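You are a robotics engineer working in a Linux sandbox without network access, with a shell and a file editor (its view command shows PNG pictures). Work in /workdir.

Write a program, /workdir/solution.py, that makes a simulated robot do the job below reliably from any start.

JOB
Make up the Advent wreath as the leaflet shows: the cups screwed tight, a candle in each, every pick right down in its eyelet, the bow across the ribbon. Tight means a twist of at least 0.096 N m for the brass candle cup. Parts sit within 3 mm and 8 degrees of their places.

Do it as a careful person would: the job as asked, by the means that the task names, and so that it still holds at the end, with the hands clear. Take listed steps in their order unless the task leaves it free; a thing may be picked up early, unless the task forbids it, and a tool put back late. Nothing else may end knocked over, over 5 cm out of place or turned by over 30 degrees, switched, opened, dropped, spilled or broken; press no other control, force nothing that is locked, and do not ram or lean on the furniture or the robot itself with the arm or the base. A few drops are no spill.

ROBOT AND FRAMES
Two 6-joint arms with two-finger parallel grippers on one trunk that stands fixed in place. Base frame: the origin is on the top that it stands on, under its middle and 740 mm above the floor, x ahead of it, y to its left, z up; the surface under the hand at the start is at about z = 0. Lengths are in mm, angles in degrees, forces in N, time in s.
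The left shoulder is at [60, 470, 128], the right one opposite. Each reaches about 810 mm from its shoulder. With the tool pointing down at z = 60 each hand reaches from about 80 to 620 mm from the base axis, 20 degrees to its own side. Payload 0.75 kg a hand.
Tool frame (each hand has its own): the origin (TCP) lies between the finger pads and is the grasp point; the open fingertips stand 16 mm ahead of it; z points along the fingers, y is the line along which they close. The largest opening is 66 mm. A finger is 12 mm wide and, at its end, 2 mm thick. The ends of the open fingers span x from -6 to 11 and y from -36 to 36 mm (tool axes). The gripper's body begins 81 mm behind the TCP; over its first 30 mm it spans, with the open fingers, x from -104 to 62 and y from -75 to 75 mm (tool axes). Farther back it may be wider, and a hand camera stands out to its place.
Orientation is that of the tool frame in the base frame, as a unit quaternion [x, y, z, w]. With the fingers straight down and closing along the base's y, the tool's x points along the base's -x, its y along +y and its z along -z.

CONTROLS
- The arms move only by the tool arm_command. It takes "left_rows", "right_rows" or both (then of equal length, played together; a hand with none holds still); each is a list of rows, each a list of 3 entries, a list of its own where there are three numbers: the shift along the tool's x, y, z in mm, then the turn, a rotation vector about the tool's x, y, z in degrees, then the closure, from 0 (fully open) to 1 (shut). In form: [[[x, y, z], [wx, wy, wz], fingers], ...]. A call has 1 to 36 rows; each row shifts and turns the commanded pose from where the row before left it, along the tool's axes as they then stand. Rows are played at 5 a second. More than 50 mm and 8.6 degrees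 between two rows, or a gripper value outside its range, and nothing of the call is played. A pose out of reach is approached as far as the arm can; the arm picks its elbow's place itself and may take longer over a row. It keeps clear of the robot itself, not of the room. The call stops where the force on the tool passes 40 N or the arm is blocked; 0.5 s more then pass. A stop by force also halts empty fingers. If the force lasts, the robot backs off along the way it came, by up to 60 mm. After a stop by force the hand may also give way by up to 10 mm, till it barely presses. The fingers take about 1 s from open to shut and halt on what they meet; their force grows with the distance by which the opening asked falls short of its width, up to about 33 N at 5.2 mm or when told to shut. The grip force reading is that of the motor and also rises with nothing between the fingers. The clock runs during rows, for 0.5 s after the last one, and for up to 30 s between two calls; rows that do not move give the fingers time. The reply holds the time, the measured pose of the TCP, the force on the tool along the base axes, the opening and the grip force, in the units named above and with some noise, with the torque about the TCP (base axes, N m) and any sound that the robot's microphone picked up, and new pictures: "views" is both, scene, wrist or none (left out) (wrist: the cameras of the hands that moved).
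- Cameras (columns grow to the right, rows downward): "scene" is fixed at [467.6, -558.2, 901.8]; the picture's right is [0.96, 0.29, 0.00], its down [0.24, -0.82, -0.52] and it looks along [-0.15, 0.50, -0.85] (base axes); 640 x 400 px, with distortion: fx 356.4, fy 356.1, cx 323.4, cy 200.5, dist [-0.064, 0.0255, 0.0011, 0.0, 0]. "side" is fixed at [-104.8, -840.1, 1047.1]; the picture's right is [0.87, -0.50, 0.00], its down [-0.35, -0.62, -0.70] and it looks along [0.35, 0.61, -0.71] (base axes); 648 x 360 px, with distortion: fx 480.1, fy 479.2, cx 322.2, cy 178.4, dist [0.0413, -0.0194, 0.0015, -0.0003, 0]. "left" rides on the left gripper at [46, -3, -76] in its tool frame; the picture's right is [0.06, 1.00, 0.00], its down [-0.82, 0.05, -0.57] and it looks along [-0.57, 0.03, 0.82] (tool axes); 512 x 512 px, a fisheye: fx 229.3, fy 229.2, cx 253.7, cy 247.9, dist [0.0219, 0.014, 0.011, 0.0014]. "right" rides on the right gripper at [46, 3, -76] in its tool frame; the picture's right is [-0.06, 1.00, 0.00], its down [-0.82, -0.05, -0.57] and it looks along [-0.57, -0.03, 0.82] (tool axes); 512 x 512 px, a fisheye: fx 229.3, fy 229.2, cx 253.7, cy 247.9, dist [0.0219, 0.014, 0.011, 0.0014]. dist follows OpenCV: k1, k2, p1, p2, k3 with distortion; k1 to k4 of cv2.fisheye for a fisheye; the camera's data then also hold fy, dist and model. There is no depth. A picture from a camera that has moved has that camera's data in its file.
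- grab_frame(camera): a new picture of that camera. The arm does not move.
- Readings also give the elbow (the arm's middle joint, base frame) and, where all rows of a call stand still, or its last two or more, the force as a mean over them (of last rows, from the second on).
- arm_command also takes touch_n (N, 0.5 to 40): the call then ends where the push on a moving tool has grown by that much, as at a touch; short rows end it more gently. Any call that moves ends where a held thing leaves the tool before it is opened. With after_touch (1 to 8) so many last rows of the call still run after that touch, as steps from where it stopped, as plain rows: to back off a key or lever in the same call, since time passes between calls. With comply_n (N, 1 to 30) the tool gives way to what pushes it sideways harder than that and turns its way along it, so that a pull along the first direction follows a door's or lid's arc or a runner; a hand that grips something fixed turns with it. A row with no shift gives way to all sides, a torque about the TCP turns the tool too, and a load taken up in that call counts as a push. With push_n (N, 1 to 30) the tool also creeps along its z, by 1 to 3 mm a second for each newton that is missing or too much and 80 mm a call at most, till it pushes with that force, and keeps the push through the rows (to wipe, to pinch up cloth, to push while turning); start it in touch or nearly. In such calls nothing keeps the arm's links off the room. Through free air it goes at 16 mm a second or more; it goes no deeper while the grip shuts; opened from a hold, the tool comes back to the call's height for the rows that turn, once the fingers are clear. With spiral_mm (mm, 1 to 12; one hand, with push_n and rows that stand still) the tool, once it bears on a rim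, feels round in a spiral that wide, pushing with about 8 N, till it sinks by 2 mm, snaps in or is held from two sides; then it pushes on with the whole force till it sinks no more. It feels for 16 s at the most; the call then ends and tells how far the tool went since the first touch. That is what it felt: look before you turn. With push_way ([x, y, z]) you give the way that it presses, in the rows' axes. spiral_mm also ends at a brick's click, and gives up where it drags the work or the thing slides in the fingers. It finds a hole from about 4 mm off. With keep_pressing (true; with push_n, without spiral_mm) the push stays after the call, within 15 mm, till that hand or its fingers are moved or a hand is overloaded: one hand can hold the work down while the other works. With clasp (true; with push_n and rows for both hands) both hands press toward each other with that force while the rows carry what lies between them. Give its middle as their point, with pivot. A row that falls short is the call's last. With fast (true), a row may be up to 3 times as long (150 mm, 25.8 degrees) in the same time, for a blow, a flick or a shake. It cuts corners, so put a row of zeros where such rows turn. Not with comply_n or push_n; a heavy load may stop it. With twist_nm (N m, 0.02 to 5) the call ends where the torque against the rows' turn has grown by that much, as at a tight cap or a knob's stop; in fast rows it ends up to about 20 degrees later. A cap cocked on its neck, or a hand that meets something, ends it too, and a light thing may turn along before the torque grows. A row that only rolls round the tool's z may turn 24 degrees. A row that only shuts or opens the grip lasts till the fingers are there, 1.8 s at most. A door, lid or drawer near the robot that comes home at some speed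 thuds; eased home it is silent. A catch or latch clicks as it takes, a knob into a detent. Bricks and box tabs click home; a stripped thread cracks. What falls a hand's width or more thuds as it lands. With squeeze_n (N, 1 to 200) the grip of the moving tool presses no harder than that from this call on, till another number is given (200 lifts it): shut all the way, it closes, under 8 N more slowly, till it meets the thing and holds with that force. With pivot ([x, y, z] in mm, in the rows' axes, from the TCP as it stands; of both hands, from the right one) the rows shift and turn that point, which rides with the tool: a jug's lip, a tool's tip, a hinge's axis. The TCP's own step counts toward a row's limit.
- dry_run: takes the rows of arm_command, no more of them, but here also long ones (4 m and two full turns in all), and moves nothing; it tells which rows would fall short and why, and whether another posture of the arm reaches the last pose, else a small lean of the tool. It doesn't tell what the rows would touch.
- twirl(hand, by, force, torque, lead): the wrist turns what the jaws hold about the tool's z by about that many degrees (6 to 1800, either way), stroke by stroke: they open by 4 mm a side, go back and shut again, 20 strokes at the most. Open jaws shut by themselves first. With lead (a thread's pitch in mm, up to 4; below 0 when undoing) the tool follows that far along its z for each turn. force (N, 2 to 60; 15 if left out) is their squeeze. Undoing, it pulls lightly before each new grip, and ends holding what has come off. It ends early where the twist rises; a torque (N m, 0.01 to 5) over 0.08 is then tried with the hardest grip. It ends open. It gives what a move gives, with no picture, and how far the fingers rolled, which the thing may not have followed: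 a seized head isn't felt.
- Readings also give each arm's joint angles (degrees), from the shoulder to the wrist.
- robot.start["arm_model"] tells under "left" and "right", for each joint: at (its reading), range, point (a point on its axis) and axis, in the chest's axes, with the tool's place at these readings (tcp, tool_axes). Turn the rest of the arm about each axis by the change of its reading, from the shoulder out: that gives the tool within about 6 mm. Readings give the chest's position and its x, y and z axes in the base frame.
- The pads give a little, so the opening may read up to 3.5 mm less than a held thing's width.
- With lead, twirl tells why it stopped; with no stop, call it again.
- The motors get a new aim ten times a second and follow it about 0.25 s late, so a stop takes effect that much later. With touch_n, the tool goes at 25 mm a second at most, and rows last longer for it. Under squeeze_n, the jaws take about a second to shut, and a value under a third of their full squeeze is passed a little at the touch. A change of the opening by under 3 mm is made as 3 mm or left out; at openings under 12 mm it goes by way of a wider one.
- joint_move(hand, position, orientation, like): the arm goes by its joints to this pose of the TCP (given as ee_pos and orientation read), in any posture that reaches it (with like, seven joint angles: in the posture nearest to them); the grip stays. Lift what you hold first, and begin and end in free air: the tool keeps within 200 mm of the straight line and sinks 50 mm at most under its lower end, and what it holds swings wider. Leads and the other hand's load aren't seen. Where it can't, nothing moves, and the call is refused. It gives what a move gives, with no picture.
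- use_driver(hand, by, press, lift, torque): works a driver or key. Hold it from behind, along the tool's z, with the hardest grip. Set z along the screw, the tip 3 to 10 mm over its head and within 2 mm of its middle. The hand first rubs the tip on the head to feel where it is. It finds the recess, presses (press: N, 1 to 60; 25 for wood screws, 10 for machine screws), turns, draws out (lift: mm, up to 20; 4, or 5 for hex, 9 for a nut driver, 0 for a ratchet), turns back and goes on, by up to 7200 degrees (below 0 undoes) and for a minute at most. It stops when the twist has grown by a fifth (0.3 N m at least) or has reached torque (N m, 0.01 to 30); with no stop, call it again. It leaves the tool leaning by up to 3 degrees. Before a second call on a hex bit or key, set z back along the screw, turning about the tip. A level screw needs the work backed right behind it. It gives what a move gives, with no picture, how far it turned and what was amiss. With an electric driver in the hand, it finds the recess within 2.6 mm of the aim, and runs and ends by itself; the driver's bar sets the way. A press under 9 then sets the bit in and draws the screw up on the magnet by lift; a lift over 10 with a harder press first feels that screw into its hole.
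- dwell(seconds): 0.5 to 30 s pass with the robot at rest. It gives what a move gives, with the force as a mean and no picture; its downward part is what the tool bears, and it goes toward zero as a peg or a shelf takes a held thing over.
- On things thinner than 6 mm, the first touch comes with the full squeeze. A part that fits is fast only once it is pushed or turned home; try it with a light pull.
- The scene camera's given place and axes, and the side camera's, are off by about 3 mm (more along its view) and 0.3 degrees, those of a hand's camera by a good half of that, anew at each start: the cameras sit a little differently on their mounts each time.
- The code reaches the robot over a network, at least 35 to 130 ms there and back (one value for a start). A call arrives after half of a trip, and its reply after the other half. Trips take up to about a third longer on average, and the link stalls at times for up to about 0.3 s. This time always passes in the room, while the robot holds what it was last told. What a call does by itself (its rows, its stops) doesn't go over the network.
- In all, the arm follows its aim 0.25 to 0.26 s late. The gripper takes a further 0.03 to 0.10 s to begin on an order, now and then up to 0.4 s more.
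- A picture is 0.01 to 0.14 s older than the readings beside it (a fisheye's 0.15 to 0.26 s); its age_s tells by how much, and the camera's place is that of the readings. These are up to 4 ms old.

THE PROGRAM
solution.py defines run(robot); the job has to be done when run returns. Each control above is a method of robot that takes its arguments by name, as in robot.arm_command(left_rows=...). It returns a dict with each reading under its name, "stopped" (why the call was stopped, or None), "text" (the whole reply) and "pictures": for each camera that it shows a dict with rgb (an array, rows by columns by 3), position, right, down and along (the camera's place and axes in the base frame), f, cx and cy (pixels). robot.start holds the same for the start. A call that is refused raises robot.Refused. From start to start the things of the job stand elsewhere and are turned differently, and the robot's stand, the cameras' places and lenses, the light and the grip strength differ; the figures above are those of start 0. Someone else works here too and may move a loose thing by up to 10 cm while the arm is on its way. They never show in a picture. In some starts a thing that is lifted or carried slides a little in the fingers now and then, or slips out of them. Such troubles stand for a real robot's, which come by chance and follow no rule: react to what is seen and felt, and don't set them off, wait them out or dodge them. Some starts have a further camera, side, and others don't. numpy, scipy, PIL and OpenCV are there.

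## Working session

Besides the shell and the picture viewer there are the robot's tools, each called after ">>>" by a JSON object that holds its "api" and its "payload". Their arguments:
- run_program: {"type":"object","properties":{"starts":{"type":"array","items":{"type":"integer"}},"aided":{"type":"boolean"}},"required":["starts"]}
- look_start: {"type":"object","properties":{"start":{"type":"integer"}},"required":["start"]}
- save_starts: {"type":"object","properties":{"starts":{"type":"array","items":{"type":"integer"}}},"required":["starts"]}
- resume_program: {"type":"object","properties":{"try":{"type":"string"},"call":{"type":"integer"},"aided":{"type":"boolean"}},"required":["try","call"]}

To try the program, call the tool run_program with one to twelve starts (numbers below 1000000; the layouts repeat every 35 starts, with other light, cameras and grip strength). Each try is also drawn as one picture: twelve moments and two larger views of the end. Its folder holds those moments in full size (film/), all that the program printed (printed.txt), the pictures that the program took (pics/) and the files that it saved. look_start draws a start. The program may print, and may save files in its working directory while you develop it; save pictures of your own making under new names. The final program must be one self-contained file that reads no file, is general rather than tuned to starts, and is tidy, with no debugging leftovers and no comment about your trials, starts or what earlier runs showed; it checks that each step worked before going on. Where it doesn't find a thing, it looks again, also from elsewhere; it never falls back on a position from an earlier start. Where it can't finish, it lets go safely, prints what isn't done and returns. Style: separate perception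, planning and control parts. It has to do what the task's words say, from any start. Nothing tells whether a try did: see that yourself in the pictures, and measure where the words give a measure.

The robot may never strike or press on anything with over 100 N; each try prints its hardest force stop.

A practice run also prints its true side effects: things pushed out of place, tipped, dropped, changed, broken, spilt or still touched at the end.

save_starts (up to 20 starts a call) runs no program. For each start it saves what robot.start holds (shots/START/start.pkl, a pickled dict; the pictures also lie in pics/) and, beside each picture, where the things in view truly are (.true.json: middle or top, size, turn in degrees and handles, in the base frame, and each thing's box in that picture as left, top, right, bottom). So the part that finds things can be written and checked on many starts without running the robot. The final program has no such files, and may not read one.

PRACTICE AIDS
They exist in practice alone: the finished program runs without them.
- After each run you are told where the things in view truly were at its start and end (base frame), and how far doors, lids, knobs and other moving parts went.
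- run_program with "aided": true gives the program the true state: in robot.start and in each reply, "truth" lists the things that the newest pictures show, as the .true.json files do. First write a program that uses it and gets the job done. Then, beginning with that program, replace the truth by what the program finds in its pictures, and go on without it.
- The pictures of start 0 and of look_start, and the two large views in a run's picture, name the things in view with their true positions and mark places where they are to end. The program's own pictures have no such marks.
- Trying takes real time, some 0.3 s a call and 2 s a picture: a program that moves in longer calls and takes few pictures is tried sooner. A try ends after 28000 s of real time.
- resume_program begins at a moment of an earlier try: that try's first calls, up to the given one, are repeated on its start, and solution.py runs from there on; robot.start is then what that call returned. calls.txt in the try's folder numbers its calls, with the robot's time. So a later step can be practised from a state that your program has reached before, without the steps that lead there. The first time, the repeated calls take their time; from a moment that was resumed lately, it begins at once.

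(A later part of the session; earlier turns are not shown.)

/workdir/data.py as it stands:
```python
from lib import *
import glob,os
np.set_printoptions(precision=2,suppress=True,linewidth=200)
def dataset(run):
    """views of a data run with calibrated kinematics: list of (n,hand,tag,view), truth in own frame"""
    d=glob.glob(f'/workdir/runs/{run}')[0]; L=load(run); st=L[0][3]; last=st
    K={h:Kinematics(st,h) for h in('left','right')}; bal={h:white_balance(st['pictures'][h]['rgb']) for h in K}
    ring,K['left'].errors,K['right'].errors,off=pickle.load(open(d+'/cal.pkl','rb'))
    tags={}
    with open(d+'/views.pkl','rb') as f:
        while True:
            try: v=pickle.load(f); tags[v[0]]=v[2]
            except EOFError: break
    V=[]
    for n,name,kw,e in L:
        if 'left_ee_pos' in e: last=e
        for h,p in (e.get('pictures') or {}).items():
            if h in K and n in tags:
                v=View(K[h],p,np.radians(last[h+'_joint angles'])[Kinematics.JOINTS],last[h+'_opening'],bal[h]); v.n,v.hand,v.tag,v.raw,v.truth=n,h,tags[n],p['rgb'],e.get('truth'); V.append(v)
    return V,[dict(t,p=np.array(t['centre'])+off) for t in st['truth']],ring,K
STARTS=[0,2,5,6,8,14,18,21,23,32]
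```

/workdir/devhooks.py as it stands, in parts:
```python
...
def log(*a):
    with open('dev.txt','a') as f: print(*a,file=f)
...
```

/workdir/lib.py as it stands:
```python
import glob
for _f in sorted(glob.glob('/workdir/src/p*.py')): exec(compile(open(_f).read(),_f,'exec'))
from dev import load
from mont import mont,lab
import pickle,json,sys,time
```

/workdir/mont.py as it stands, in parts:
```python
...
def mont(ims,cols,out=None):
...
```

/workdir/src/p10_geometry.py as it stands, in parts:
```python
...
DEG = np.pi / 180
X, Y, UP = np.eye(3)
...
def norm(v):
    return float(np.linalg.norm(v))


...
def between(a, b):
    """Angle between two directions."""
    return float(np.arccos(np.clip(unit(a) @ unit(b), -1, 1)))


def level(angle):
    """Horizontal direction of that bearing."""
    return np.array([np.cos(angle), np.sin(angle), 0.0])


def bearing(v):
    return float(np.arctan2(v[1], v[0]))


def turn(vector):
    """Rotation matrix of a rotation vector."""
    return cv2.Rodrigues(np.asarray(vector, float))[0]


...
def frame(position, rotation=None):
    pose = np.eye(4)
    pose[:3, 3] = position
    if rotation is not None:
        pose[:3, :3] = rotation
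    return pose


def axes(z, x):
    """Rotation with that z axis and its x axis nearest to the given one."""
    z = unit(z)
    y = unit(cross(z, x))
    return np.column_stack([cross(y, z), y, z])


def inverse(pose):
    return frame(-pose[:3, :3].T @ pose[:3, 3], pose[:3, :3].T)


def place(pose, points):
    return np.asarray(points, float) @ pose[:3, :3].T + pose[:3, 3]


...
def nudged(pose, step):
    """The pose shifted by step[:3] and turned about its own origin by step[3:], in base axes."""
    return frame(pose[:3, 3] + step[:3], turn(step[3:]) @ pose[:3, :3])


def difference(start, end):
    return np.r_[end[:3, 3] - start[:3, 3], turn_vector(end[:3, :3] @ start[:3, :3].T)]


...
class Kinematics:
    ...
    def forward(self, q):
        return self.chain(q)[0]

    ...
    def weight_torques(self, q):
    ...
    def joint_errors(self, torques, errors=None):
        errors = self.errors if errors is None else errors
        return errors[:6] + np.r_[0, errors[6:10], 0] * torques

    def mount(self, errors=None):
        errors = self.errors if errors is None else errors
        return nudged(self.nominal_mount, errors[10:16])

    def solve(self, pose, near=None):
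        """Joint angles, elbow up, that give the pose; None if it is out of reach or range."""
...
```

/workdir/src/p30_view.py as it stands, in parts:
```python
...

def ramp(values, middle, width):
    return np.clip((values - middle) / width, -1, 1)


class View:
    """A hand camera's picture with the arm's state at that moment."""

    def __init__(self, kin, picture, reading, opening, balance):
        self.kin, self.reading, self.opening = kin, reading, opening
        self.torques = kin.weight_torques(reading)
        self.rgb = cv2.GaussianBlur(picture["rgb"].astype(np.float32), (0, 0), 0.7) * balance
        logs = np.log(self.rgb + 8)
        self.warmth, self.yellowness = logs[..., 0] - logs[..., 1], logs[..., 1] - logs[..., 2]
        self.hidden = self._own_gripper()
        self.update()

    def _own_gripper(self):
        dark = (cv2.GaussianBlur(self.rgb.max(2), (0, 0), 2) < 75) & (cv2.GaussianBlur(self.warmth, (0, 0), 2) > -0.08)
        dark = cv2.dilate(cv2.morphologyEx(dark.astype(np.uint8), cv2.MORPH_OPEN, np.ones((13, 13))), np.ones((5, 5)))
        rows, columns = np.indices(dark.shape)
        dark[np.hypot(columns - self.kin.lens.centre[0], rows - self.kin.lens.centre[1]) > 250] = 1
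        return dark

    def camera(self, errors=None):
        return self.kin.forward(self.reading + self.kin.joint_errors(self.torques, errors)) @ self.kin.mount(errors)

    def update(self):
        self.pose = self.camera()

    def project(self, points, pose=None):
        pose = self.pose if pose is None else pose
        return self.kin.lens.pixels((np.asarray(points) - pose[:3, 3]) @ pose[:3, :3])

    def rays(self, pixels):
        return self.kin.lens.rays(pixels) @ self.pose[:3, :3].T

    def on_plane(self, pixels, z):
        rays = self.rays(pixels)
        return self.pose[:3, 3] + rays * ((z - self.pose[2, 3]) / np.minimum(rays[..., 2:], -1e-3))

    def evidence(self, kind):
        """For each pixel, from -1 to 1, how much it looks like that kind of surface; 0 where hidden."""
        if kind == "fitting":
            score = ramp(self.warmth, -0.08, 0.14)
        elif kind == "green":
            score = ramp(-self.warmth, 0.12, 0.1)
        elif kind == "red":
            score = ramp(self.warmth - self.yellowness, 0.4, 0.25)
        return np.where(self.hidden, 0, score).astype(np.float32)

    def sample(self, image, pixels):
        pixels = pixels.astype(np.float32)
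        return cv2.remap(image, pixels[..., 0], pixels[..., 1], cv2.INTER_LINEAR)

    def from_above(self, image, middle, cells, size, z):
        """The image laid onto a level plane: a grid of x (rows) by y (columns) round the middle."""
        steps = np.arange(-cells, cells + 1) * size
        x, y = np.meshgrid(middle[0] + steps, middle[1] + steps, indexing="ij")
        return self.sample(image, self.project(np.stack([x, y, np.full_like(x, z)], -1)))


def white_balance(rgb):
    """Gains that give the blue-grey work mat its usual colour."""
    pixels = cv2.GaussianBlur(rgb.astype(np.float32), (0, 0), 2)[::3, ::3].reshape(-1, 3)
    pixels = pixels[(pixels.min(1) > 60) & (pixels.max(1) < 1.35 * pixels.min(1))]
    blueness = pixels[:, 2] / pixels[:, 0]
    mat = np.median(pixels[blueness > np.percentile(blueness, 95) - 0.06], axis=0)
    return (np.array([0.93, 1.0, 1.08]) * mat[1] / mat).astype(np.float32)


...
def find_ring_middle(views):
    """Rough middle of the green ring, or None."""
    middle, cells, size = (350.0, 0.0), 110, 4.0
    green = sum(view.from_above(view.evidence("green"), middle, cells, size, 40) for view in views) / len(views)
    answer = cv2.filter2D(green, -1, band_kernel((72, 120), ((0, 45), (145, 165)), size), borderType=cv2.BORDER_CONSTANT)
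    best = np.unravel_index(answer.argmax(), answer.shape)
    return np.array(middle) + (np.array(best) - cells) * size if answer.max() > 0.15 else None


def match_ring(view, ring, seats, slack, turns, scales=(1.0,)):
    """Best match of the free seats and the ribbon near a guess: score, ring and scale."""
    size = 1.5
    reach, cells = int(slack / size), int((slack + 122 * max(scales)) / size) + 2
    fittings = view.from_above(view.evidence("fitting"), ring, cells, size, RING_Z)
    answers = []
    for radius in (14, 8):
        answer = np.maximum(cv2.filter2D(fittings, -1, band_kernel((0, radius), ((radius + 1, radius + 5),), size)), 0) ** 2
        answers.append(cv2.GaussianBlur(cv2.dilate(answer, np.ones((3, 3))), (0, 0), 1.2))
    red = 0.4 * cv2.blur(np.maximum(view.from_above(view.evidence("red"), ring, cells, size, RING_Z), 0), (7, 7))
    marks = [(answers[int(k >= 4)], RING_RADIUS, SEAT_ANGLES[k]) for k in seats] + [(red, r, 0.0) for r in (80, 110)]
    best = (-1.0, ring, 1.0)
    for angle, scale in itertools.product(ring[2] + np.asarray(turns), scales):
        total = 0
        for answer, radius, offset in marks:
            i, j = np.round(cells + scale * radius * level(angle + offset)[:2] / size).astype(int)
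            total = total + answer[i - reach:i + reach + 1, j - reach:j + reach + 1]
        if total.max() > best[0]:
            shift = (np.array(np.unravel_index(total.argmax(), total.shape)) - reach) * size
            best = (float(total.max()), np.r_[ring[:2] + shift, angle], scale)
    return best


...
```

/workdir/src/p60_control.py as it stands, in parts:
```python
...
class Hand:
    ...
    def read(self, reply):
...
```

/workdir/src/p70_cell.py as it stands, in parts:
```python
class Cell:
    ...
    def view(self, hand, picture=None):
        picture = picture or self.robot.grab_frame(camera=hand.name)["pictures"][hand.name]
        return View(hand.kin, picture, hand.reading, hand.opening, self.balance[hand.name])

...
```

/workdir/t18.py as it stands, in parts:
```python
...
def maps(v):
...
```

View /workdir/v/a.png

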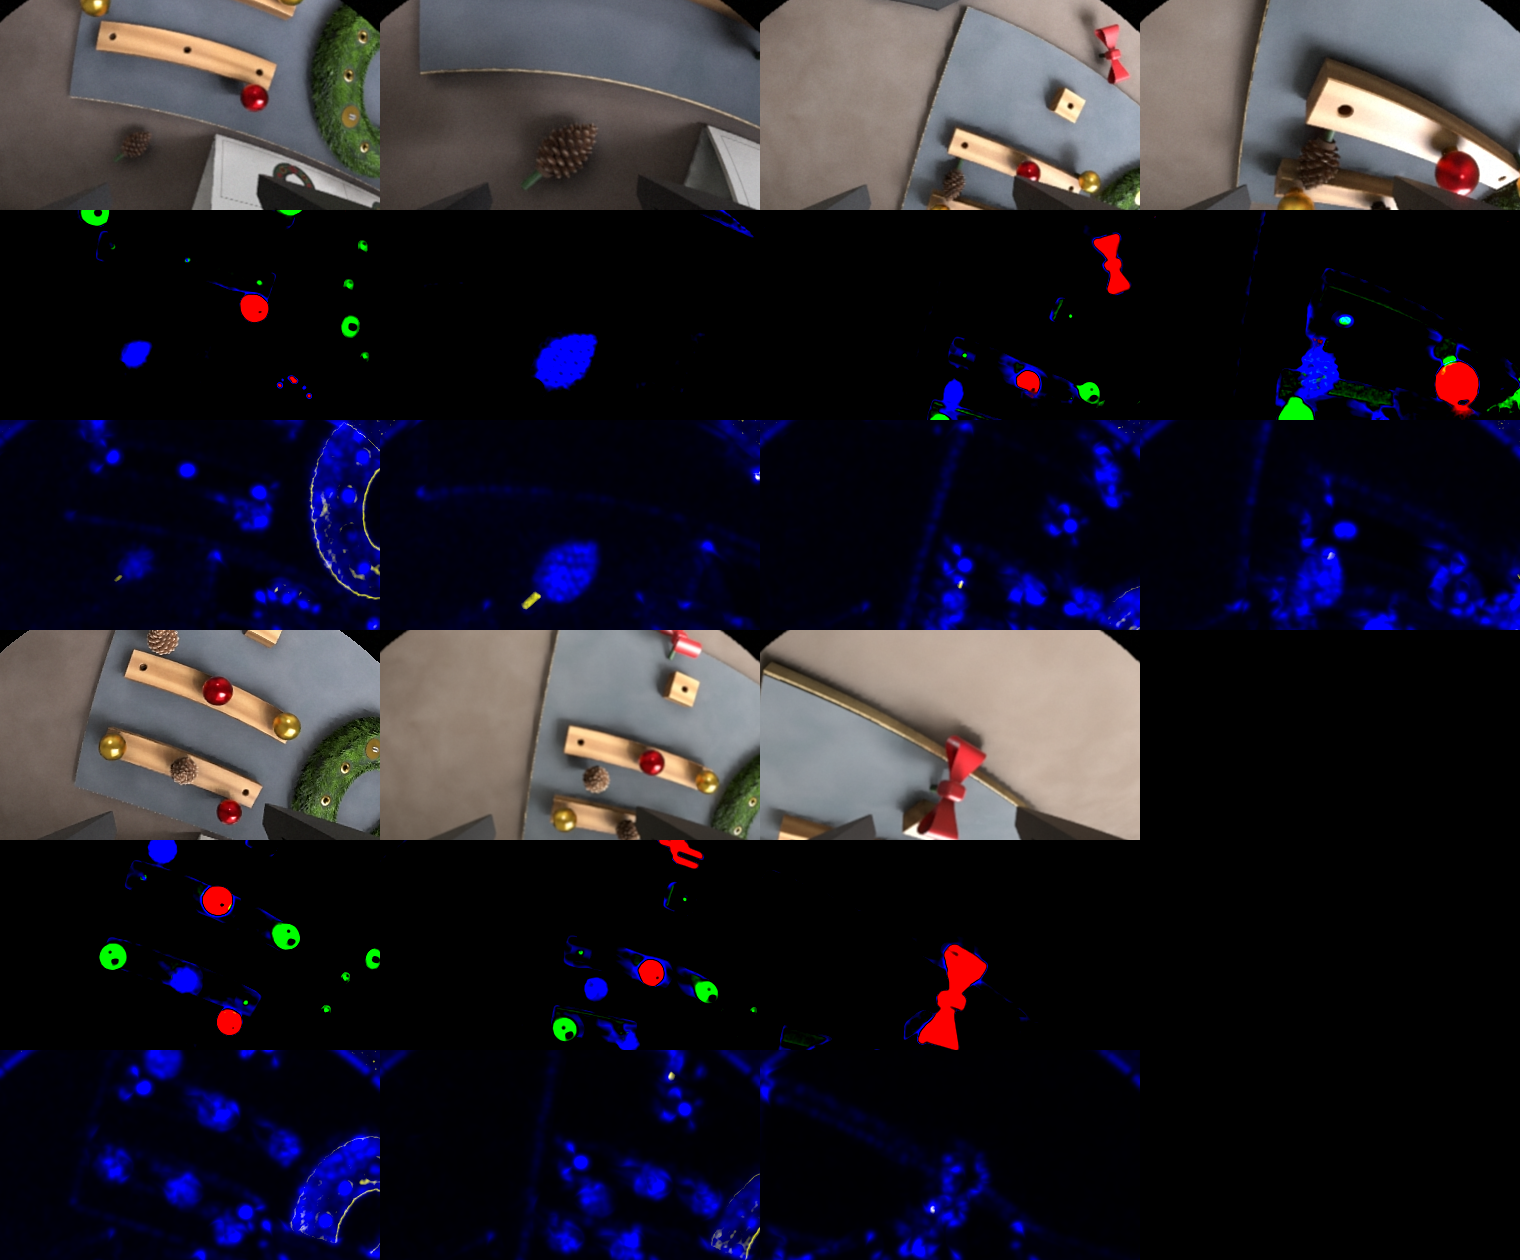

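```bash
cd /workdir && cat > src/p20_model.py <<'EOF'

# ======================================================================================
# What the leaflet and the parts look like
# ======================================================================================

MAT_Z = 12.0
RACK_Z = 32.0
RING_Z = 45.0
RING_RADIUS = 95.0
# Bearings from the ribbon: four discs with a stud each, then seven eyelets.
SEAT_ANGLES = np.array([45, 135, 225, 315, 0, 75, 105, 165, 195, 255, 285]) * DEG
SEAT_RADII = np.array([14.5] * 4 + [8.3] * 7)


def seat_points(ring):
    """The seats' middles for a ring given as x, y and the ribbon's bearing."""
    angles = SEAT_ANGLES + ring[2]
    return np.column_stack([ring[0] + RING_RADIUS * np.cos(angles), ring[1] + RING_RADIUS * np.sin(angles),
                            np.full(len(angles), RING_Z)])


def lathe(*profile):
    """Corners of a round body, from pairs of radius and height."""
    return np.array([radius * level(k * np.pi / 12) + z * UP for radius, z in profile for k in range(24)])


def box(x, y, z):
    return np.array(list(itertools.product(x, y, z)), float)


def bow_loops():
    """The strips of the bow's two loops."""
    course = [(5, 3.5, 25.5), (17, 8, 21), (26, 11.5, 18.5), (32, 12.7, 21), (34, 13, 27)]
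    course += [(x, y, 54 - z) for x, y, z in course[-2::-1]]
    return [np.array([(side * x, edge * y, z) for x, y, z in pair for edge in (1, -1)], float)
            for pair in itertools.pairwise(course) for side in (1, -1)]


class Kind:
    """A kind of part as convex pieces. Its origin is the middle of its body, its z axis points up."""

    def __init__(self, name, colour, middle, body, stem=(), round_body=True):
        self.name, self.colour, self.round = name, colour, round_body
        self.tip = np.array([0.0, 0.0, -middle])
        pieces = [*body, *stem]
        self.corners = np.concatenate(pieces) + self.tip
        ends = np.cumsum([0] + [len(piece) for piece in pieces])
        self.pieces = [(slice(a, b), k < len(body)) for k, (a, b) in enumerate(itertools.pairwise(ends))]
        self.has_stem = len(stem) > 0
        self.size = float(np.linalg.norm(self.corners, axis=1).max())


STEM = [lathe((2.4, 0), (3, 1), (3, 19))]
BALL = lathe(*[(15.05 * np.sin(a), 36 - 15.05 * np.cos(a)) for a in np.arange(0.5, 12) * np.pi / 12])
CAP = lathe((5.5, 18), (5.5, 22))
CUP = Kind("cup", "gold", 16, [lathe((12, 0), (12, 2.5), (7, 3.5)), lathe((7, 3), (7, 8)), lathe((8, 8), (21, 12), (21, 13.3)),
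                               lathe((12.7, 11), (12.7, 30)), lathe((12.7, 29), (14, 31), (14, 32))])
CONE = Kind("pine cone", "brown", 38, [lathe((6, 18), (13, 25), (15, 33), (14, 42), (9.5, 53), (3, 61))], STEM)
GOLD_BAUBLE = Kind("gold bauble", "gold", 36, [BALL, CAP], STEM)
RED_BAUBLE = Kind("red bauble", "red", 36, [BALL], STEM)
BOW = Kind("bow", "red", 27, [np.r_[box((-6, 6), (-5, 5), (18, 36)), box((-6, 6), (-7.5, 7.5), (20.5, 33.5))], *bow_loops()],
           STEM, round_body=False)
CANDLE = Kind("candle", "red", 50, [lathe((11, 0), (11, 88), (3, 96))])
KINDS = [CUP, CONE, GOLD_BAUBLE, RED_BAUBLE, BOW, CANDLE]

# A finger and its foot as convex bodies in the tool frame, with y counted from half the opening.
FINGER = [np.array([(8.2, 0, 16), (8.2, 2.4, 16), (-2, 0, 16), (-24, 6, -58), (22, 19, -42)]),
          np.array([(27, 5, -47), (28, 27, -47), (30, 28, -64), (24, 32, -70), (-24, 6, -58), (-24, 30, -75)])]
EOF
python - <<'EOF'
import re
s=open('/workdir/src/p30_view.py').read()
a=s.index('class View:'); b=s.index('def white_balance')
new='''class View:
    """A hand camera's picture with the arm's state at that moment."""

    def __init__(self, kin, picture, reading, opening, balance):
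        self.kin, self.reading, self.opening = kin, reading, opening
        self.torques = kin.weight_torques(reading)
        self.rgb = blur(picture["rgb"].astype(np.float32), 0.7) * balance
        logs = np.log(self.rgb + 8)
        self.warmth, self.yellowness = logs[..., 0] - logs[..., 1], logs[..., 1] - logs[..., 2]
        self.maps = {}
        self.update()

    def camera(self, errors=None):
        return self.kin.forward(self.reading + self.kin.joint_errors(self.torques, errors)) @ self.kin.mount(errors)

    def update(self):
        """Take up the arm's latest calibration."""
        self.pose = self.camera()
        self.seen = np.zeros(self.warmth.shape, np.float32)
        cv2.circle(self.seen, np.int32(self.kin.lens.centre), 250, 1, -1)
        self.seen[410:] = 0
        self.hide_fingers(self.pose @ inverse(self.kin.mount()), self.opening)
        self.maps = {}

    def hide_fingers(self, tool, opening):
        for body, side in itertools.product(FINGER, (1, -1)):
            points = np.concatenate([np.linspace(a, b, 4) for a, b in itertools.combinations(body, 2)])
            hull = cv2.convexHull(np.int32(np.round(self.project(place(tool, (points + Y * opening / 2) * (1, side, 1))))))
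            cv2.fillConvexPoly(self.seen, hull, 0)
            cv2.polylines(self.seen, [hull], True, 0, 5)

    def project(self, points, pose=None):
        pose = self.pose if pose is None else pose
        return self.kin.lens.pixels((np.asarray(points) - pose[:3, 3]) @ pose[:3, :3])

    def rays(self, pixels):
        return self.kin.lens.rays(pixels) @ self.pose[:3, :3].T

    def on_plane(self, pixels, z):
        rays = self.rays(pixels)
        return self.pose[:3, 3] + rays * ((z - self.pose[2, 3]) / np.minimum(rays[..., 2:], -1e-3))

    def evidence(self, surface):
        """For each pixel, from -1 to 1, how much it looks like that surface; 0 where hidden."""
        if surface not in self.maps:
            self.maps[surface] = np.float32(self._likeness(surface) * self.seen)
        return self.maps[surface]

    def _likeness(self, surface):
        warmth, yellowness = self.warmth, self.yellowness
        if surface == "fitting":
            return ramp(warmth, -0.08, 0.14)
        if surface == "fir":
            return ramp(-warmth, 0.12, 0.1)
        if surface == "stem":
            return np.minimum.reduce([ramp(-warmth, 0.14, 0.06), ramp(-1.3 * warmth - yellowness, -0.05, 0.1),
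                                      ramp(yellowness, 0.02, 0.05)])
        if surface == "red":
            score = ramp(warmth - 1.5 * np.maximum(yellowness, 0), 0.3, 0.15)
        elif surface == "gold":
            score = np.minimum(ramp(yellowness, 0.58, 0.12), ramp(warmth, 0.0, 0.06))
        else:
            warmth, hue = blur(warmth, 1), blur(warmth - yellowness, 1)
            brown = np.minimum.reduce([ramp(warmth, 0.17, 0.05), ramp(hue, -0.04, 0.04), ramp(-hue, -0.2, 0.06)])
            wood = np.minimum.reduce([ramp(warmth - hue, 0.22, 0.05), ramp(-hue, 0.03, 0.03), ramp(hue, -0.3, 0.05), ramp(warmth, 0.05, 0.05)])
            return cv2.morphologyEx(brown if surface == "brown" else wood, cv2.MORPH_OPEN, np.ones((5, 5)))
        return cv2.morphologyEx(score, cv2.MORPH_CLOSE, np.ones((3, 3)))

    def sample(self, image, pixels):
        pixels = pixels.astype(np.float32)
        return cv2.remap(image, pixels[..., 0], pixels[..., 1], cv2.INTER_LINEAR)

    def from_above(self, image, middle, cells, size, z):
        """The image laid onto a level plane: a grid of x (rows) by y (columns) round the middle."""
        steps = np.arange(-cells, cells + 1) * size
        x, y = np.meshgrid(middle[0] + steps, middle[1] + steps, indexing="ij")
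        return self.sample(image, self.project(np.stack([x, y, np.full_like(x, z)], -1)))


'''
s=s[:a]+new+s[b:]
s=s.replace('''def ramp(values, middle, width):
    return np.clip((values - middle) / width, -1, 1)
''','''def ramp(values, middle, width):
    return np.clip((values - middle) / width, -1, 1)


def blur(image, sigma):
    return cv2.GaussianBlur(image, (0, 0), sigma)
''').replace('evidence("green")','evidence("fir")').replace('cv2.GaussianBlur(rgb.astype(np.float32), (0, 0), 2)','blur(rgb.astype(np.float32), 2)').replace('cv2.GaussianBlur(cv2.dilate(answer, np.ones((3, 3))), (0, 0), 1.2)','blur(cv2.dilate(answer, np.ones((3, 3))), 1.2)')
open('/workdir/src/p30_view.py','w').write(s)
EOF
cat > src/p40_parts.py <<'EOF'

# ======================================================================================
# Perception: the parts
# ======================================================================================

class Window:
    """A square cut-out of a view, as a pinhole camera aimed at a part would see it."""

    FINE = 3

    def __init__(self, view, centre, half, cell):
        self.view, self.cell, self.cells = view, cell, 2 * int(half / cell)
        self.eye = view.pose[:3, 3]
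        self.rotation = axes(centre - self.eye, view.pose[:3, 0])
        self.focal = norm(centre - self.eye) / cell
        steps = (np.arange(2 * self.cells) - self.cells + 0.5) / 2
        u, v = np.meshgrid(steps, steps)
        self.pixels = view.project(self.eye + np.stack([u, v, np.full_like(u, self.focal)], -1) @ self.rotation.T)
        self.seen = self.cut(view.seen)

    def cut(self, image):
        return cv2.resize(self.view.sample(image, self.pixels), (self.cells, self.cells), interpolation=cv2.INTER_AREA)

    def draw(self, kind, pose, floor=-50.0):
        """Coverage of each cell by the part's body and by its stem. What is below the floor is sunk in."""
        corners = place(pose, kind.corners)
        corners[:, 2] = np.maximum(corners[:, 2], floor)
        corners = (corners - self.eye) @ self.rotation
        flat = (corners[:, :2] * (self.focal / corners[:, 2:]) + self.cells / 2) * self.FINE - 0.5
        flat = np.int32(flat * 16 + 0.5)
        canvas = np.zeros((self.cells * self.FINE, self.cells * self.FINE, 2), np.uint8)
        stem_in_front = pose[:3, 2] @ self.rotation[:, 2] > 0
        for piece, is_body in kind.pieces if stem_in_front else kind.pieces[::-1]:
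            cv2.fillConvexPoly(canvas, cv2.convexHull(flat[piece]), (255, 0) if is_body else (0, 255), cv2.LINE_8, 4)
        return np.float32(cv2.resize(canvas, (self.cells, self.cells), interpolation=cv2.INTER_AREA)) / 255


class Outline:
    """Compares a kind's outline with its colours in some views, and fits its pose to them."""

    def __init__(self, kind, views, centre, cell, slack=12.0):
        self.kind, self.cell = kind, cell
        self.windows = [Window(view, centre, kind.size + slack, cell) for view in views]
        self.targets, self.weights = [], []
        for window in self.windows:
            evidence = np.dstack([window.cut(window.view.evidence(surface)) for surface in (kind.colour, "stem")])
            target = (evidence / np.maximum(window.seen, 0.1)[..., None] + 1) / 2
            fir = blur(window.cut(window.view.evidence("fir")), 6 / cell)
            stem = (0.3 + 0.7 * target[..., 1]) * np.clip(-2 * fir, 0, 1) * kind.has_stem
            self.targets.append(blur(target, 0.8))
            self.weights.append(np.dstack([np.ones_like(stem), stem]) * (window.seen > 0.9)[..., None] * cell)
        self.target, self.weight = (np.concatenate([a.ravel() for a in arrays]) for arrays in (self.targets, self.weights))

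    def coverage(self, pose, floor):
        return np.concatenate([blur(window.draw(self.kind, pose, floor), 0.8).ravel() for window in self.windows])

    def gain(self, pose, floor=-50.0):
        """Area in mm2 that the part explains at this pose, less the area that it covers wrongly."""
        coverage = self.coverage(pose, floor)
        return float(self.weight ** 2 @ (coverage * (2 * self.target - coverage)))

    def fit(self, pose, prior, spread, floor=-50.0, rounds=8):
        """Pose that fits best, near the prior within that spread (mm and radians, along the base's axes)."""
        probes = np.diag([0.7 * self.cell] * 3 + [0.7 * self.cell / 20] * 3)
        stiffness = 3.0 * len(self.windows) / np.asarray(spread) ** 2
        for _ in range(rounds):
            coverage = self.coverage(pose, floor)
            slopes = np.array([(self.coverage(nudged(pose, probe), floor) - coverage) * self.weight / probe.sum() for probe in probes])
            step = np.linalg.solve(slopes @ slopes.T + np.diag(stiffness),
                                   slopes @ ((self.target - coverage) * self.weight) + stiffness * difference(pose, prior))
            length = np.abs(step / probes.sum(0)).max()
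            pose = nudged(pose, step * min(1.3, 4 / max(length, 1e-9)))
            if length < 0.1:
                break
        return pose

    def quality(self, pose, floor=-50.0):
        """From -1 to 1: how well the body's colour fills its outline and ends there."""
        inside, around = np.zeros(2), np.zeros(2)
        reach = np.ones((2 * int(2.5 / self.cell + 0.5) + 1,) * 2)
        for window, target, weight in zip(self.windows, self.targets, self.weights):
            body = window.draw(self.kind, pose, floor)[..., 0]
            near = cv2.dilate(body, reach)
            for total, zone in ((inside, body), (around, cv2.dilate(near, reach) - near)):
                total += (zone * weight[..., 0] * target[..., 0]).sum(), (zone * weight[..., 0]).sum()
        return float(inside[0] / (inside[1] + 20) - around[0] / (around[1] + 20))


class Part:
    """A part that has been seen."""

    def __init__(self, kind, pose, quality=1.0):
        self.kind, self.pose, self.quality = kind, pose, quality

    @property
    def middle(self):
        return self.pose[:3, 3]

    @property
    def tip(self):
        return place(self.pose, self.kind.tip)

    @property
    def tilt(self):
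        return between(self.pose[:3, 2], UP)


UPRIGHT = np.r_[20, 20, 20, np.array([0.3, 0.3, 60]) * DEG]
ANY_WAY = np.r_[20, 20, 20, np.array([40, 40, 40]) * DEG]


def views_of(views, point, most):
    """The nearest views that show the point and what is round it."""
    around = point + 12 * np.r_[np.eye(3), -np.eye(3)]
    showing = [view for view in views if view.sample(view.seen, view.project(around)[None]).mean() > 0.6]
    return sorted(showing, key=lambda view: norm(view.pose[:3, 3] - point))[:most]


def recognise(kind, views, point, lying):
    """The best fit of that kind near the point, standing or else lying: the area explained and the part."""
    outline = Outline(kind, views, point, 2.0, slack=18)
    spins = [0.0] if kind.round else np.arange(6) * np.pi / 6
    floor, spread, tries = (-50.0, ANY_WAY, 5) if lying else (RACK_Z if kind is CANDLE else -50.0, UPRIGHT, 1)
    if lying:
        tilts = [turn(level(k * 2 * np.pi / count) * tilt * DEG)
                 for tilt, count in ((0, 1), (35, 6), (65, 10), (100, 12), (140, 6), (180, 1)) for k in range(count)]
        guesses = [frame(point, tilt @ turn(UP * spin)) for tilt in tilts for spin in spins]
    else:
        guesses = [frame(point + UP * lift, turn(UP * spin)) for spin in spins for lift in (-12, 0, 12)]
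    guesses.sort(key=lambda guess: -outline.gain(guess, floor))
    fits = [outline.fit(guess, guess, spread, floor, rounds=10) for guess in guesses[:tries]]
    pose = max(fits, key=lambda fit: outline.gain(fit, floor))
    return outline.gain(pose, floor) / len(views), Part(kind, pose, outline.quality(pose, floor))


def coloured_spots(views, colour, middle, reach):
    """Points near the middle where all views agree on that colour, the clearest first."""
    size, cells, heights = 4.0, int(reach / 4.0), (12, 24, 36, 48, 62)
    layers = []
    for z in heights:
        both = [view.from_above(np.dstack([view.evidence(colour), view.seen]), middle, cells, size, z) for view in views]
        evidence, seen = np.moveaxis(sum(both), -1, 0)
        layers.append(evidence / (seen + 0.3) * (seen > 1.5))
    filled = blur(np.dstack(layers), 1.3)
    best = filled.max(2)
    spots = []
    while best.max() > 0.15:
        i, j = np.unravel_index(best.argmax(), best.shape)
        column = np.maximum(filled[i, j] - 0.7 * best[i, j], 0)
        spots.append(np.r_[middle[:2] + (np.array([i, j]) - cells) * size, column @ heights / column.sum()])
        cv2.circle(best, (int(j), int(i)), 5, 0, -1)
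    return spots
EOF
cat > t19.py <<'EOF'
from data import *
import time
NM={'bra':CUP,'pin':CONE,'gol':GOLD_BAUBLE,'red':RED_BAUBLE,'sti':BOW,'adv':CANDLE}
if __name__=='__main__':
  for s in map(int,sys.argv[1:]):
    V,T,ring,K=dataset(f'014_start{s}'); S=[v for v in V if v.tag=='survey']
    for colour in('red','gold','brown'):
        t0=time.time(); spots=coloured_spots(S,colour,np.array([340.,0]),500); print(s,colour,len(spots),'%.1fs'%(time.time()-t0))
        for p in spots:
            t=min(T,key=lambda t:norm(t['p'][:2]-p[:2])); vs=views_of(S,p,4); t0=time.time()
            out=''
            if len(vs)<2: print('  few views',p); continue
            for kind in KINDS:
                if kind.colour==colour:
                    for lying in(0,1):
                        g,part=recognise(kind,vs,p,lying); out+=' %s%s %4d q%.2f T%-3d z%-3d|'%(kind.name[:3],'_' if lying else '^',g,part.quality,part.tilt/DEG,part.middle[2])
            print('  %s T%-3d d%-3d z%d n%d'%(t['name'][:3],t['tilt'],norm(t['p'][:2]-p[:2]),p[2],len(vs)),out,'%.1fs'%(time.time()-t0))
EOF
python t19.py 23
```

```text
23 red 27 0.4s
  red T5   d2   z53 n4  red^  552 q0.83 T0   z52 | red_  553 q0.83 T26  z52 | bow^  -85 q0.30 T0   z54 | bow_  275 q0.46 T101 z52 | can^  459 q0.67 T0   z21 | can_   69 q0.41 T151 z46 | 1.0s
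  red T0   d0   z52 n4  red^  497 q0.78 T0   z53 | red_  498 q0.78 T16  z52 | bow^ -313 q0.21 T0   z54 | bow_  214 q0.45 T94  z51 | can^  424 q0.68 T0   z23 | can_  -15 q0.38 T14  z39 | 0.9s
  adv T0   d8   z52 n4  red^  589 q0.50 T0   z78 | red_  571 q0.49 T11  z71 | bow^  304 q0.32 T0   z65 | bow_  921 q0.70 T83  z71 | can^ 1045 q0.83 T0   z64 | can_  980 q0.78 T174 z56 | 0.9s
  adv T0   d6   z52 n4  red^  626 q0.53 T0   z79 | red_  618 q0.52 T16  z74 | bow^  126 q0.22 T0   z75 | bow_  930 q0.71 T90  z69 | can^ 1025 q0.83 T0   z63 | can_  920 q0.74 T3   z71 | 0.8s
  adv T0   d6   z52 n4  red^  653 q0.47 T0   z80 | red_  611 q0.46 T39  z70 | bow^  445 q0.28 T0   z70 | bow_ 1149 q0.69 T86  z68 | can^ 1251 q0.79 T0   z63 | can_ 1147 q0.69 T172 z55 | 0.8s
  adv T0   d8   z51 n4  red^  591 q0.44 T0   z78 | red_  566 q0.44 T13  z71 | bow^  225 q0.19 T0   z68 | bow_ 1056 q0.70 T85  z73 | can^ 1132 q0.80 T0   z66 | can_ 1005 q0.70 T176 z66 | 0.9s
  sti T90  d12  z24 n4  red^  141 q0.25 T0   z23 | red_  186 q0.26 T166 z25 | bow^  501 q0.54 T0   z23 | bow_  790 q0.73 T86  z22 | can^  146 q0.34 T0   z-6 | can_   74 q0.42 T78  z21 | 0.8s
  adv T0   d29  z57 n4  red^  624 q0.53 T0   z83 | red_  627 q0.54 T140 z83 | bow^  372 q0.35 T0   z58 | bow_  976 q0.72 T85  z70 | can^ 1099 q0.83 T0   z63 | can_ 1033 q0.78 T173 z56 | 0.9s
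  fir T0   d116 z36 n4  red^  276 q0.60 T0   z35 | red_  311 q0.63 T125 z33 | bow^  127 q0.40 T0   z39 | bow_   61 q0.37 T98  z27 | can^  333 q0.62 T0   z5  | can_  -30 q0.40 T13  z17 | 0.9s
  sti T90  d23  z24 n4  red^  118 q0.37 T0   z24 | red_  157 q0.39 T160 z25 | bow^ -114 q0.31 T0   z24 | bow_   39 q0.31 T77  z25 | can^  140 q0.41 T0   z-6 | can_  -12 q0.41 T82  z23 | 0.8s
  adv T0   d64  z14 n4  red^  333 q0.30 T0   z23 | red_  336 q0.32 T166 z28 | bow^   15 q0.16 T0   z12 | bow_  291 q0.21 T101 z18 | can^  252 q0.21 T0   z20 | can_  742 q0.44 T4   z22 | 0.9s
  adv T0   d49  z37 n4  red^  351 q0.25 T0   z51 | red_  476 q0.33 T152 z62 | bow^  404 q0.33 T0   z55 | bow_  934 q0.58 T75  z66 | can^ 1096 q0.65 T0   z58 | can_ 1204 q0.77 T5   z68 | 0.9s
  sti T90  d28  z16 n4  red^  121 q0.21 T0   z21 | red_  167 q0.25 T164 z22 | bow^  512 q0.54 T0   z21 | bow_  515 q0.46 T98  z22 | can^   35 q0.18 T0   z-8 | can_  172 q0.46 T96  z20 | 0.9s
  adv T0   d192 z14 n4  red^  330 q0.16 T0   z0  | red_  314 q0.19 T162 z3  | bow^  326 q0.11 T0   z-7 | bow_  580 q0.18 T75  z-7 | can^    6 q0.11 T0   z-3 | can_  804 q0.29 T22  z-2 | 0.8s
  adv T0   d213 z12 n4  red^  312 q0.17 T0   z-7 | red_  284 q0.17 T152 z-1 | bow^  292 q0.14 T0   z-9 | bow_  549 q0.26 T82  z-9 | can^  -16 q0.09 T0   z-7 | can_  711 q0.28 T26  z-4 | 0.9s
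  adv T0   d21  z62 n4  red^  600 q0.47 T0   z77 | red_  575 q0.48 T127 z72 | bow^  426 q0.30 T0   z77 | bow_ 1035 q0.69 T94  z69 | can^ 1153 q0.79 T0   z63 | can_ 1062 q0.69 T5   z65 | 0.9s
  pin T0   d179 z62 n2  red^  826 q0.19 T0   z95 | red_  829 q0.19 T39  z95 | bow^ 1328 q0.15 T0   z96 | bow_ 1513 q0.25 T60  z95 | can^ 1220 q0.25 T0   z104| can_ 2010 q0.25 T90  z95 | 0.5s
  red T5   d19  z62 n4  red^  513 q0.82 T0   z52 | red_  500 q0.80 T164 z53 | bow^ -151 q0.27 T0   z57 | bow_  173 q0.39 T90  z63 | can^  417 q0.65 T0   z23 | can_   15 q0.40 T41  z58 | 0.9s
  adv T0   d45  z42 n4  red^  264 q0.30 T0   z31 | red_  271 q0.31 T166 z34 | bow^  466 q0.32 T0   z48 | bow_  529 q0.33 T113 z52 | can^  253 q0.26 T0   z26 | can_  628 q0.48 T3   z22 | 0.9s
  adv T0   d20  z62 n4  red^  601 q0.44 T0   z79 | red_  560 q0.44 T135 z72 | bow^  234 q0.15 T0   z76 | bow_ 1010 q0.65 T87  z71 | can^ 1142 q0.80 T0   z66 | can_ 1040 q0.72 T175 z61 | 0.9s
  adv T0   d70  z12 n4  red^  206 q0.21 T0   z-15| red_  172 q0.19 T170 z-4 | bow^  130 q0.17 T0   z-3 | bow_  373 q0.21 T76  z-3 | can^  -22 q0.09 T0   z3  | can_  479 q0.27 T3   z-2 | 1.0s
  adv T0   d25  z52 n4  red^  474 q0.42 T0   z72 | red_  489 q0.45 T120 z74 | bow^   94 q0.20 T0   z61 | bow_  258 q0.25 T73  z57 | can^ 1016 q0.78 T0   z62 | can_  749 q0.54 T9   z64 | 0.8s
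  red T5   d25  z36 n4  red^  562 q0.73 T0   z48 | red_  626 q0.84 T95  z52 | bow^   29 q0.36 T0   z51 | bow_  356 q0.53 T120 z36 | can^  517 q0.66 T0   z22 | can_  150 q0.42 T147 z23 | 0.8s
  adv T0   d32  z60 n4  red^  654 q0.53 T0   z79 | red_  646 q0.55 T137 z84 | bow^  156 q0.22 T0   z70 | bow_  973 q0.69 T90  z70 | can^ 1086 q0.83 T0   z63 | can_  977 q0.75 T176 z60 | 0.8s
  adv T0   d168 z18 n4  red^  158 q0.18 T0   z-4 | red_  154 q0.22 T159 z5  | bow^   63 q0.08 T0   z-7 | bow_  382 q0.27 T93  z-13| can^  -32 q0.01 T0   z-6 | can_  483 q0.32 T23  z-8 | 0.8s
  red T0   d20  z62 n4  red^  360 q0.76 T0   z53 | red_  353 q0.76 T148 z54 | bow^ -299 q0.25 T0   z55 | bow_  -77 q0.28 T81  z62 | can^  288 q0.63 T0   z22 | can_ -193 q0.31 T22  z57 | 0.8s
  adv T0   d127 z36 n4  red^   20 q0.11 T0   z20 | red_   27 q0.15 T130 z29 | bow^  -78 q0.05 T0   z15 | bow_  210 q0.21 T110 z18 | can^   -3 q0.13 T0   z5  | can_  343 q0.25 T22  z8  | 0.8s
23 gold 11 0.4s
  bra T32  d7   z18 n4  cup^  732 q0.72 T0   z20 | cup_  792 q0.75 T48  z18 | gol^  744 q0.64 T0   z21 | gol_  759 q0.67 T82  z20 | 0.4s
  bra T0   d5   z26 n4  cup^  674 q0.73 T0   z25 | cup_  721 q0.72 T132 z27 | gol^  579 q0.43 T0   z26 | gol_  594 q0.45 T56  z27 | 0.4s
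  gol T0   d7   z48 n4  cup^  -89 q0.41 T0   z46 | cup_  183 q0.53 T105 z50 | gol^  330 q0.68 T0   z48 | gol_  333 q0.69 T39  z48 | 0.4s
  gol T0   d6   z48 n4  cup^ -206 q0.37 T0   z51 | cup_   88 q0.46 T93  z48 | gol^  252 q0.61 T0   z50 | gol_  288 q0.63 T142 z49 | 0.4s
  bra T0   d12  z31 n4  cup^  522 q0.66 T0   z27 | cup_  603 q0.68 T121 z27 | gol^  492 q0.47 T0   z30 | gol_  512 q0.50 T83  z28 | 0.4s
  bra T0   d9   z35 n4  cup^  378 q0.60 T0   z24 | cup_  446 q0.58 T59  z24 | gol^  376 q0.38 T0   z25 | gol_  396 q0.41 T142 z25 | 0.4s
  bra T0   d22  z20 n4  cup^  522 q0.69 T0   z30 | cup_  609 q0.74 T122 z25 | gol^  441 q0.47 T0   z31 | gol_  484 q0.52 T101 z27 | 0.4s
  bra T0   d12  z24 n4  cup^  565 q0.67 T0   z27 | cup_  647 q0.68 T121 z26 | gol^  523 q0.46 T0   z29 | gol_  539 q0.49 T79  z28 | 0.4s
  bra T0   d15  z24 n4  cup^  402 q0.61 T0   z24 | cup_  475 q0.58 T59  z24 | gol^  404 q0.38 T0   z24 | gol_  419 q0.41 T142 z25 | 0.4s
  bra T0   d31  z62 n4  cup^ -404 q0.23 T0   z71 | cup_ -161 q0.33 T62  z67 | gol^  -22 q0.33 T0   z72 | gol_   43 q0.38 T128 z72 | 0.4s
  bra T32  d22  z24 n4  cup^  699 q0.72 T0   z20 | cup_  751 q0.72 T110 z20 | gol^  720 q0.64 T0   z21 | gol_  734 q0.67 T71  z20 | 0.4s
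23 brown 2 0.4s
  pin T0   d1   z53 n4  pin^  304 q0.64 T0   z54 | pin_  331 q0.67 T21  z54 | 0.2s
  pin T0   d2   z50 n4  pin^  327 q0.69 T0   z56 | pin_  338 q0.70 T15  z55 | 0.2s
```

```bash
cd /workdir && cat >> data.py <<'EOF'
NM={'bra':CUP,'pin':CONE,'gol':GOLD_BAUBLE,'red':RED_BAUBLE,'sti':BOW,'adv':CANDLE}
def closeups(s,pre='014'):
    V,T,ring,K=dataset(f'{pre}_start{s}'); G={}
    for v in V:
        if v.tag.startswith('close'): G.setdefault(v.tag,[]).append(v)
    for tag,vs in G.items():
        _,name,c=tag.split('|'); c=np.array(c.split(),float); t=min(T,key=lambda t:norm(np.array(t['centre'])-c))
        yield t,NM[name[:3]],vs,[v for v in V if v.tag=='survey']
def overlay(v,kind,pose,floor=-50,half=48,cell=.4,centre=None,gamma=.7):
    w=Window(v,pose[:3,3] if centre is None else centre,half,cell); im=w.cut(np.ascontiguousarray(v.rgb[...,::-1])); im=np.uint8(255*(np.clip(im,0,255)/255)**gamma)
    im[w.seen<.5]=im[w.seen<.5]*.7+[40,0,0]
    d=w.draw(kind,pose,floor)
    for k,col in((0,(255,255,0)),(1,(0,255,255))):
        cs,_=cv2.findContours(np.uint8(d[...,k]>.5),cv2.RETR_LIST,cv2.CHAIN_APPROX_NONE)
        for c in cs:
            c=c[::3,0]; im[c[:,1],c[:,0]]=col
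    return im
EOF
cat > t20.py <<'EOF'
from data import *
ims=[]
for s in STARTS:
    for t,kind,vs,S in closeups(s):
        if not(t['tilt']>10 or kind is BOW and s in(0,)): continue
        t0=time.time(); sp=coloured_spots(vs,kind.colour,t['p'],30); p=np.mean(sp,0) if sp else t['p']
        g0,up=recognise(kind,vs,p,0); g1,part=recognise(kind,vs,p,1)
        o=Outline(kind,vs,part.middle,1.0,6); part.pose=o.fit(part.pose,part.pose,ANY_WAY)
        print(s,kind.name,len(sp),'T',t['tilt'],'gain %d %d q %.2f tilt %d'%(g0,g1,o.quality(part.pose),part.tilt/DEG),part.middle-t['p'],'low %.1f'%place(part.pose,kind.corners)[:,2].min(),t['foot_top_z'],'%.1fs'%(time.time()-t0))
        ims+=[lab(overlay(v,kind,part.pose),f'{s}') for v in vs]
mont(ims,6,'v/a.png')
EOF
python t20.py
```

```text
0 cup 4 T 63 gain 1088 1103 q 0.88 tilt 110 [ 8.76  1.52 -3.6 ] low -2.3 [-7.0, 48.0] 0.2s
0 bow 4 T 0 gain 794 791 q 0.76 tilt 6 [-1.1   4.45  8.4 ] low -0.7 [0.0, 36.0] 0.4s
2 gold bauble 3 T 70 gain 438 443 q 0.83 tilt 19 [-5.54  2.68  3.73] low -20.0 [-16.0, 39.0] 0.2s
5 bow 4 T 54 gain 772 1071 q 0.87 tilt 58 [-4.67  1.44  4.13] low -3.7 [-14.0, 62.0] 0.2s
6 bow 2 T 95 gain 268 368 q 0.42 tilt 87 [  8.59  23.07 -27.96] low -43.0 [0.0, 28.0] 0.3s
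8 pine cone 3 T 68 gain 569 623 q 0.73 tilt 60 [15.3   1.31 -1.2 ] low 4.2 [-3.0, 54.0] 0.2s
14 bow 3 T 180 gain 790 819 q 0.85 tilt 177 [  0.51  -1.97 -11.68] low -3.3 [0.0, 36.0] 0.2s
18 pine cone 3 T 88 gain 595 715 q 0.88 tilt 72 [-2.31  5.45  2.15] low -0.1 [-5.0, 34.0] 0.2s
21 cup 4 T 55 gain 1091 1138 q 0.94 tilt 55 [ 5.87  0.82 -3.42] low -4.0 [-11.0, 48.0] 0.1s
21 bow 4 T 14 gain 618 731 q 0.75 tilt 159 [2.9  0.56 6.6 ] low 7.0 [-8.0, 44.0] 0.2s
23 cup 4 T 32 gain 1119 1128 q 0.89 tilt 119 [ 6.34  1.81 -0.67] low -0.7 [-9.0, 49.0] 0.1s
23 bow 4 T 90 gain 251 663 q 0.76 tilt 80 [-1.6  12.24 -1.17] low 3.9 [3.0, 38.0] 0.2s
32 cup 3 T 108 gain 333 572 q 0.82 tilt 104 [ 2.58 -1.51 -1.95] low -2.5 [-10.0, 47.0] 0.1s
32 bow 5 T 34 gain 503 849 q 0.77 tilt 29 [-4.56  6.29  7.81] low 11.1 [-6.0, 62.0] 0.2s
```

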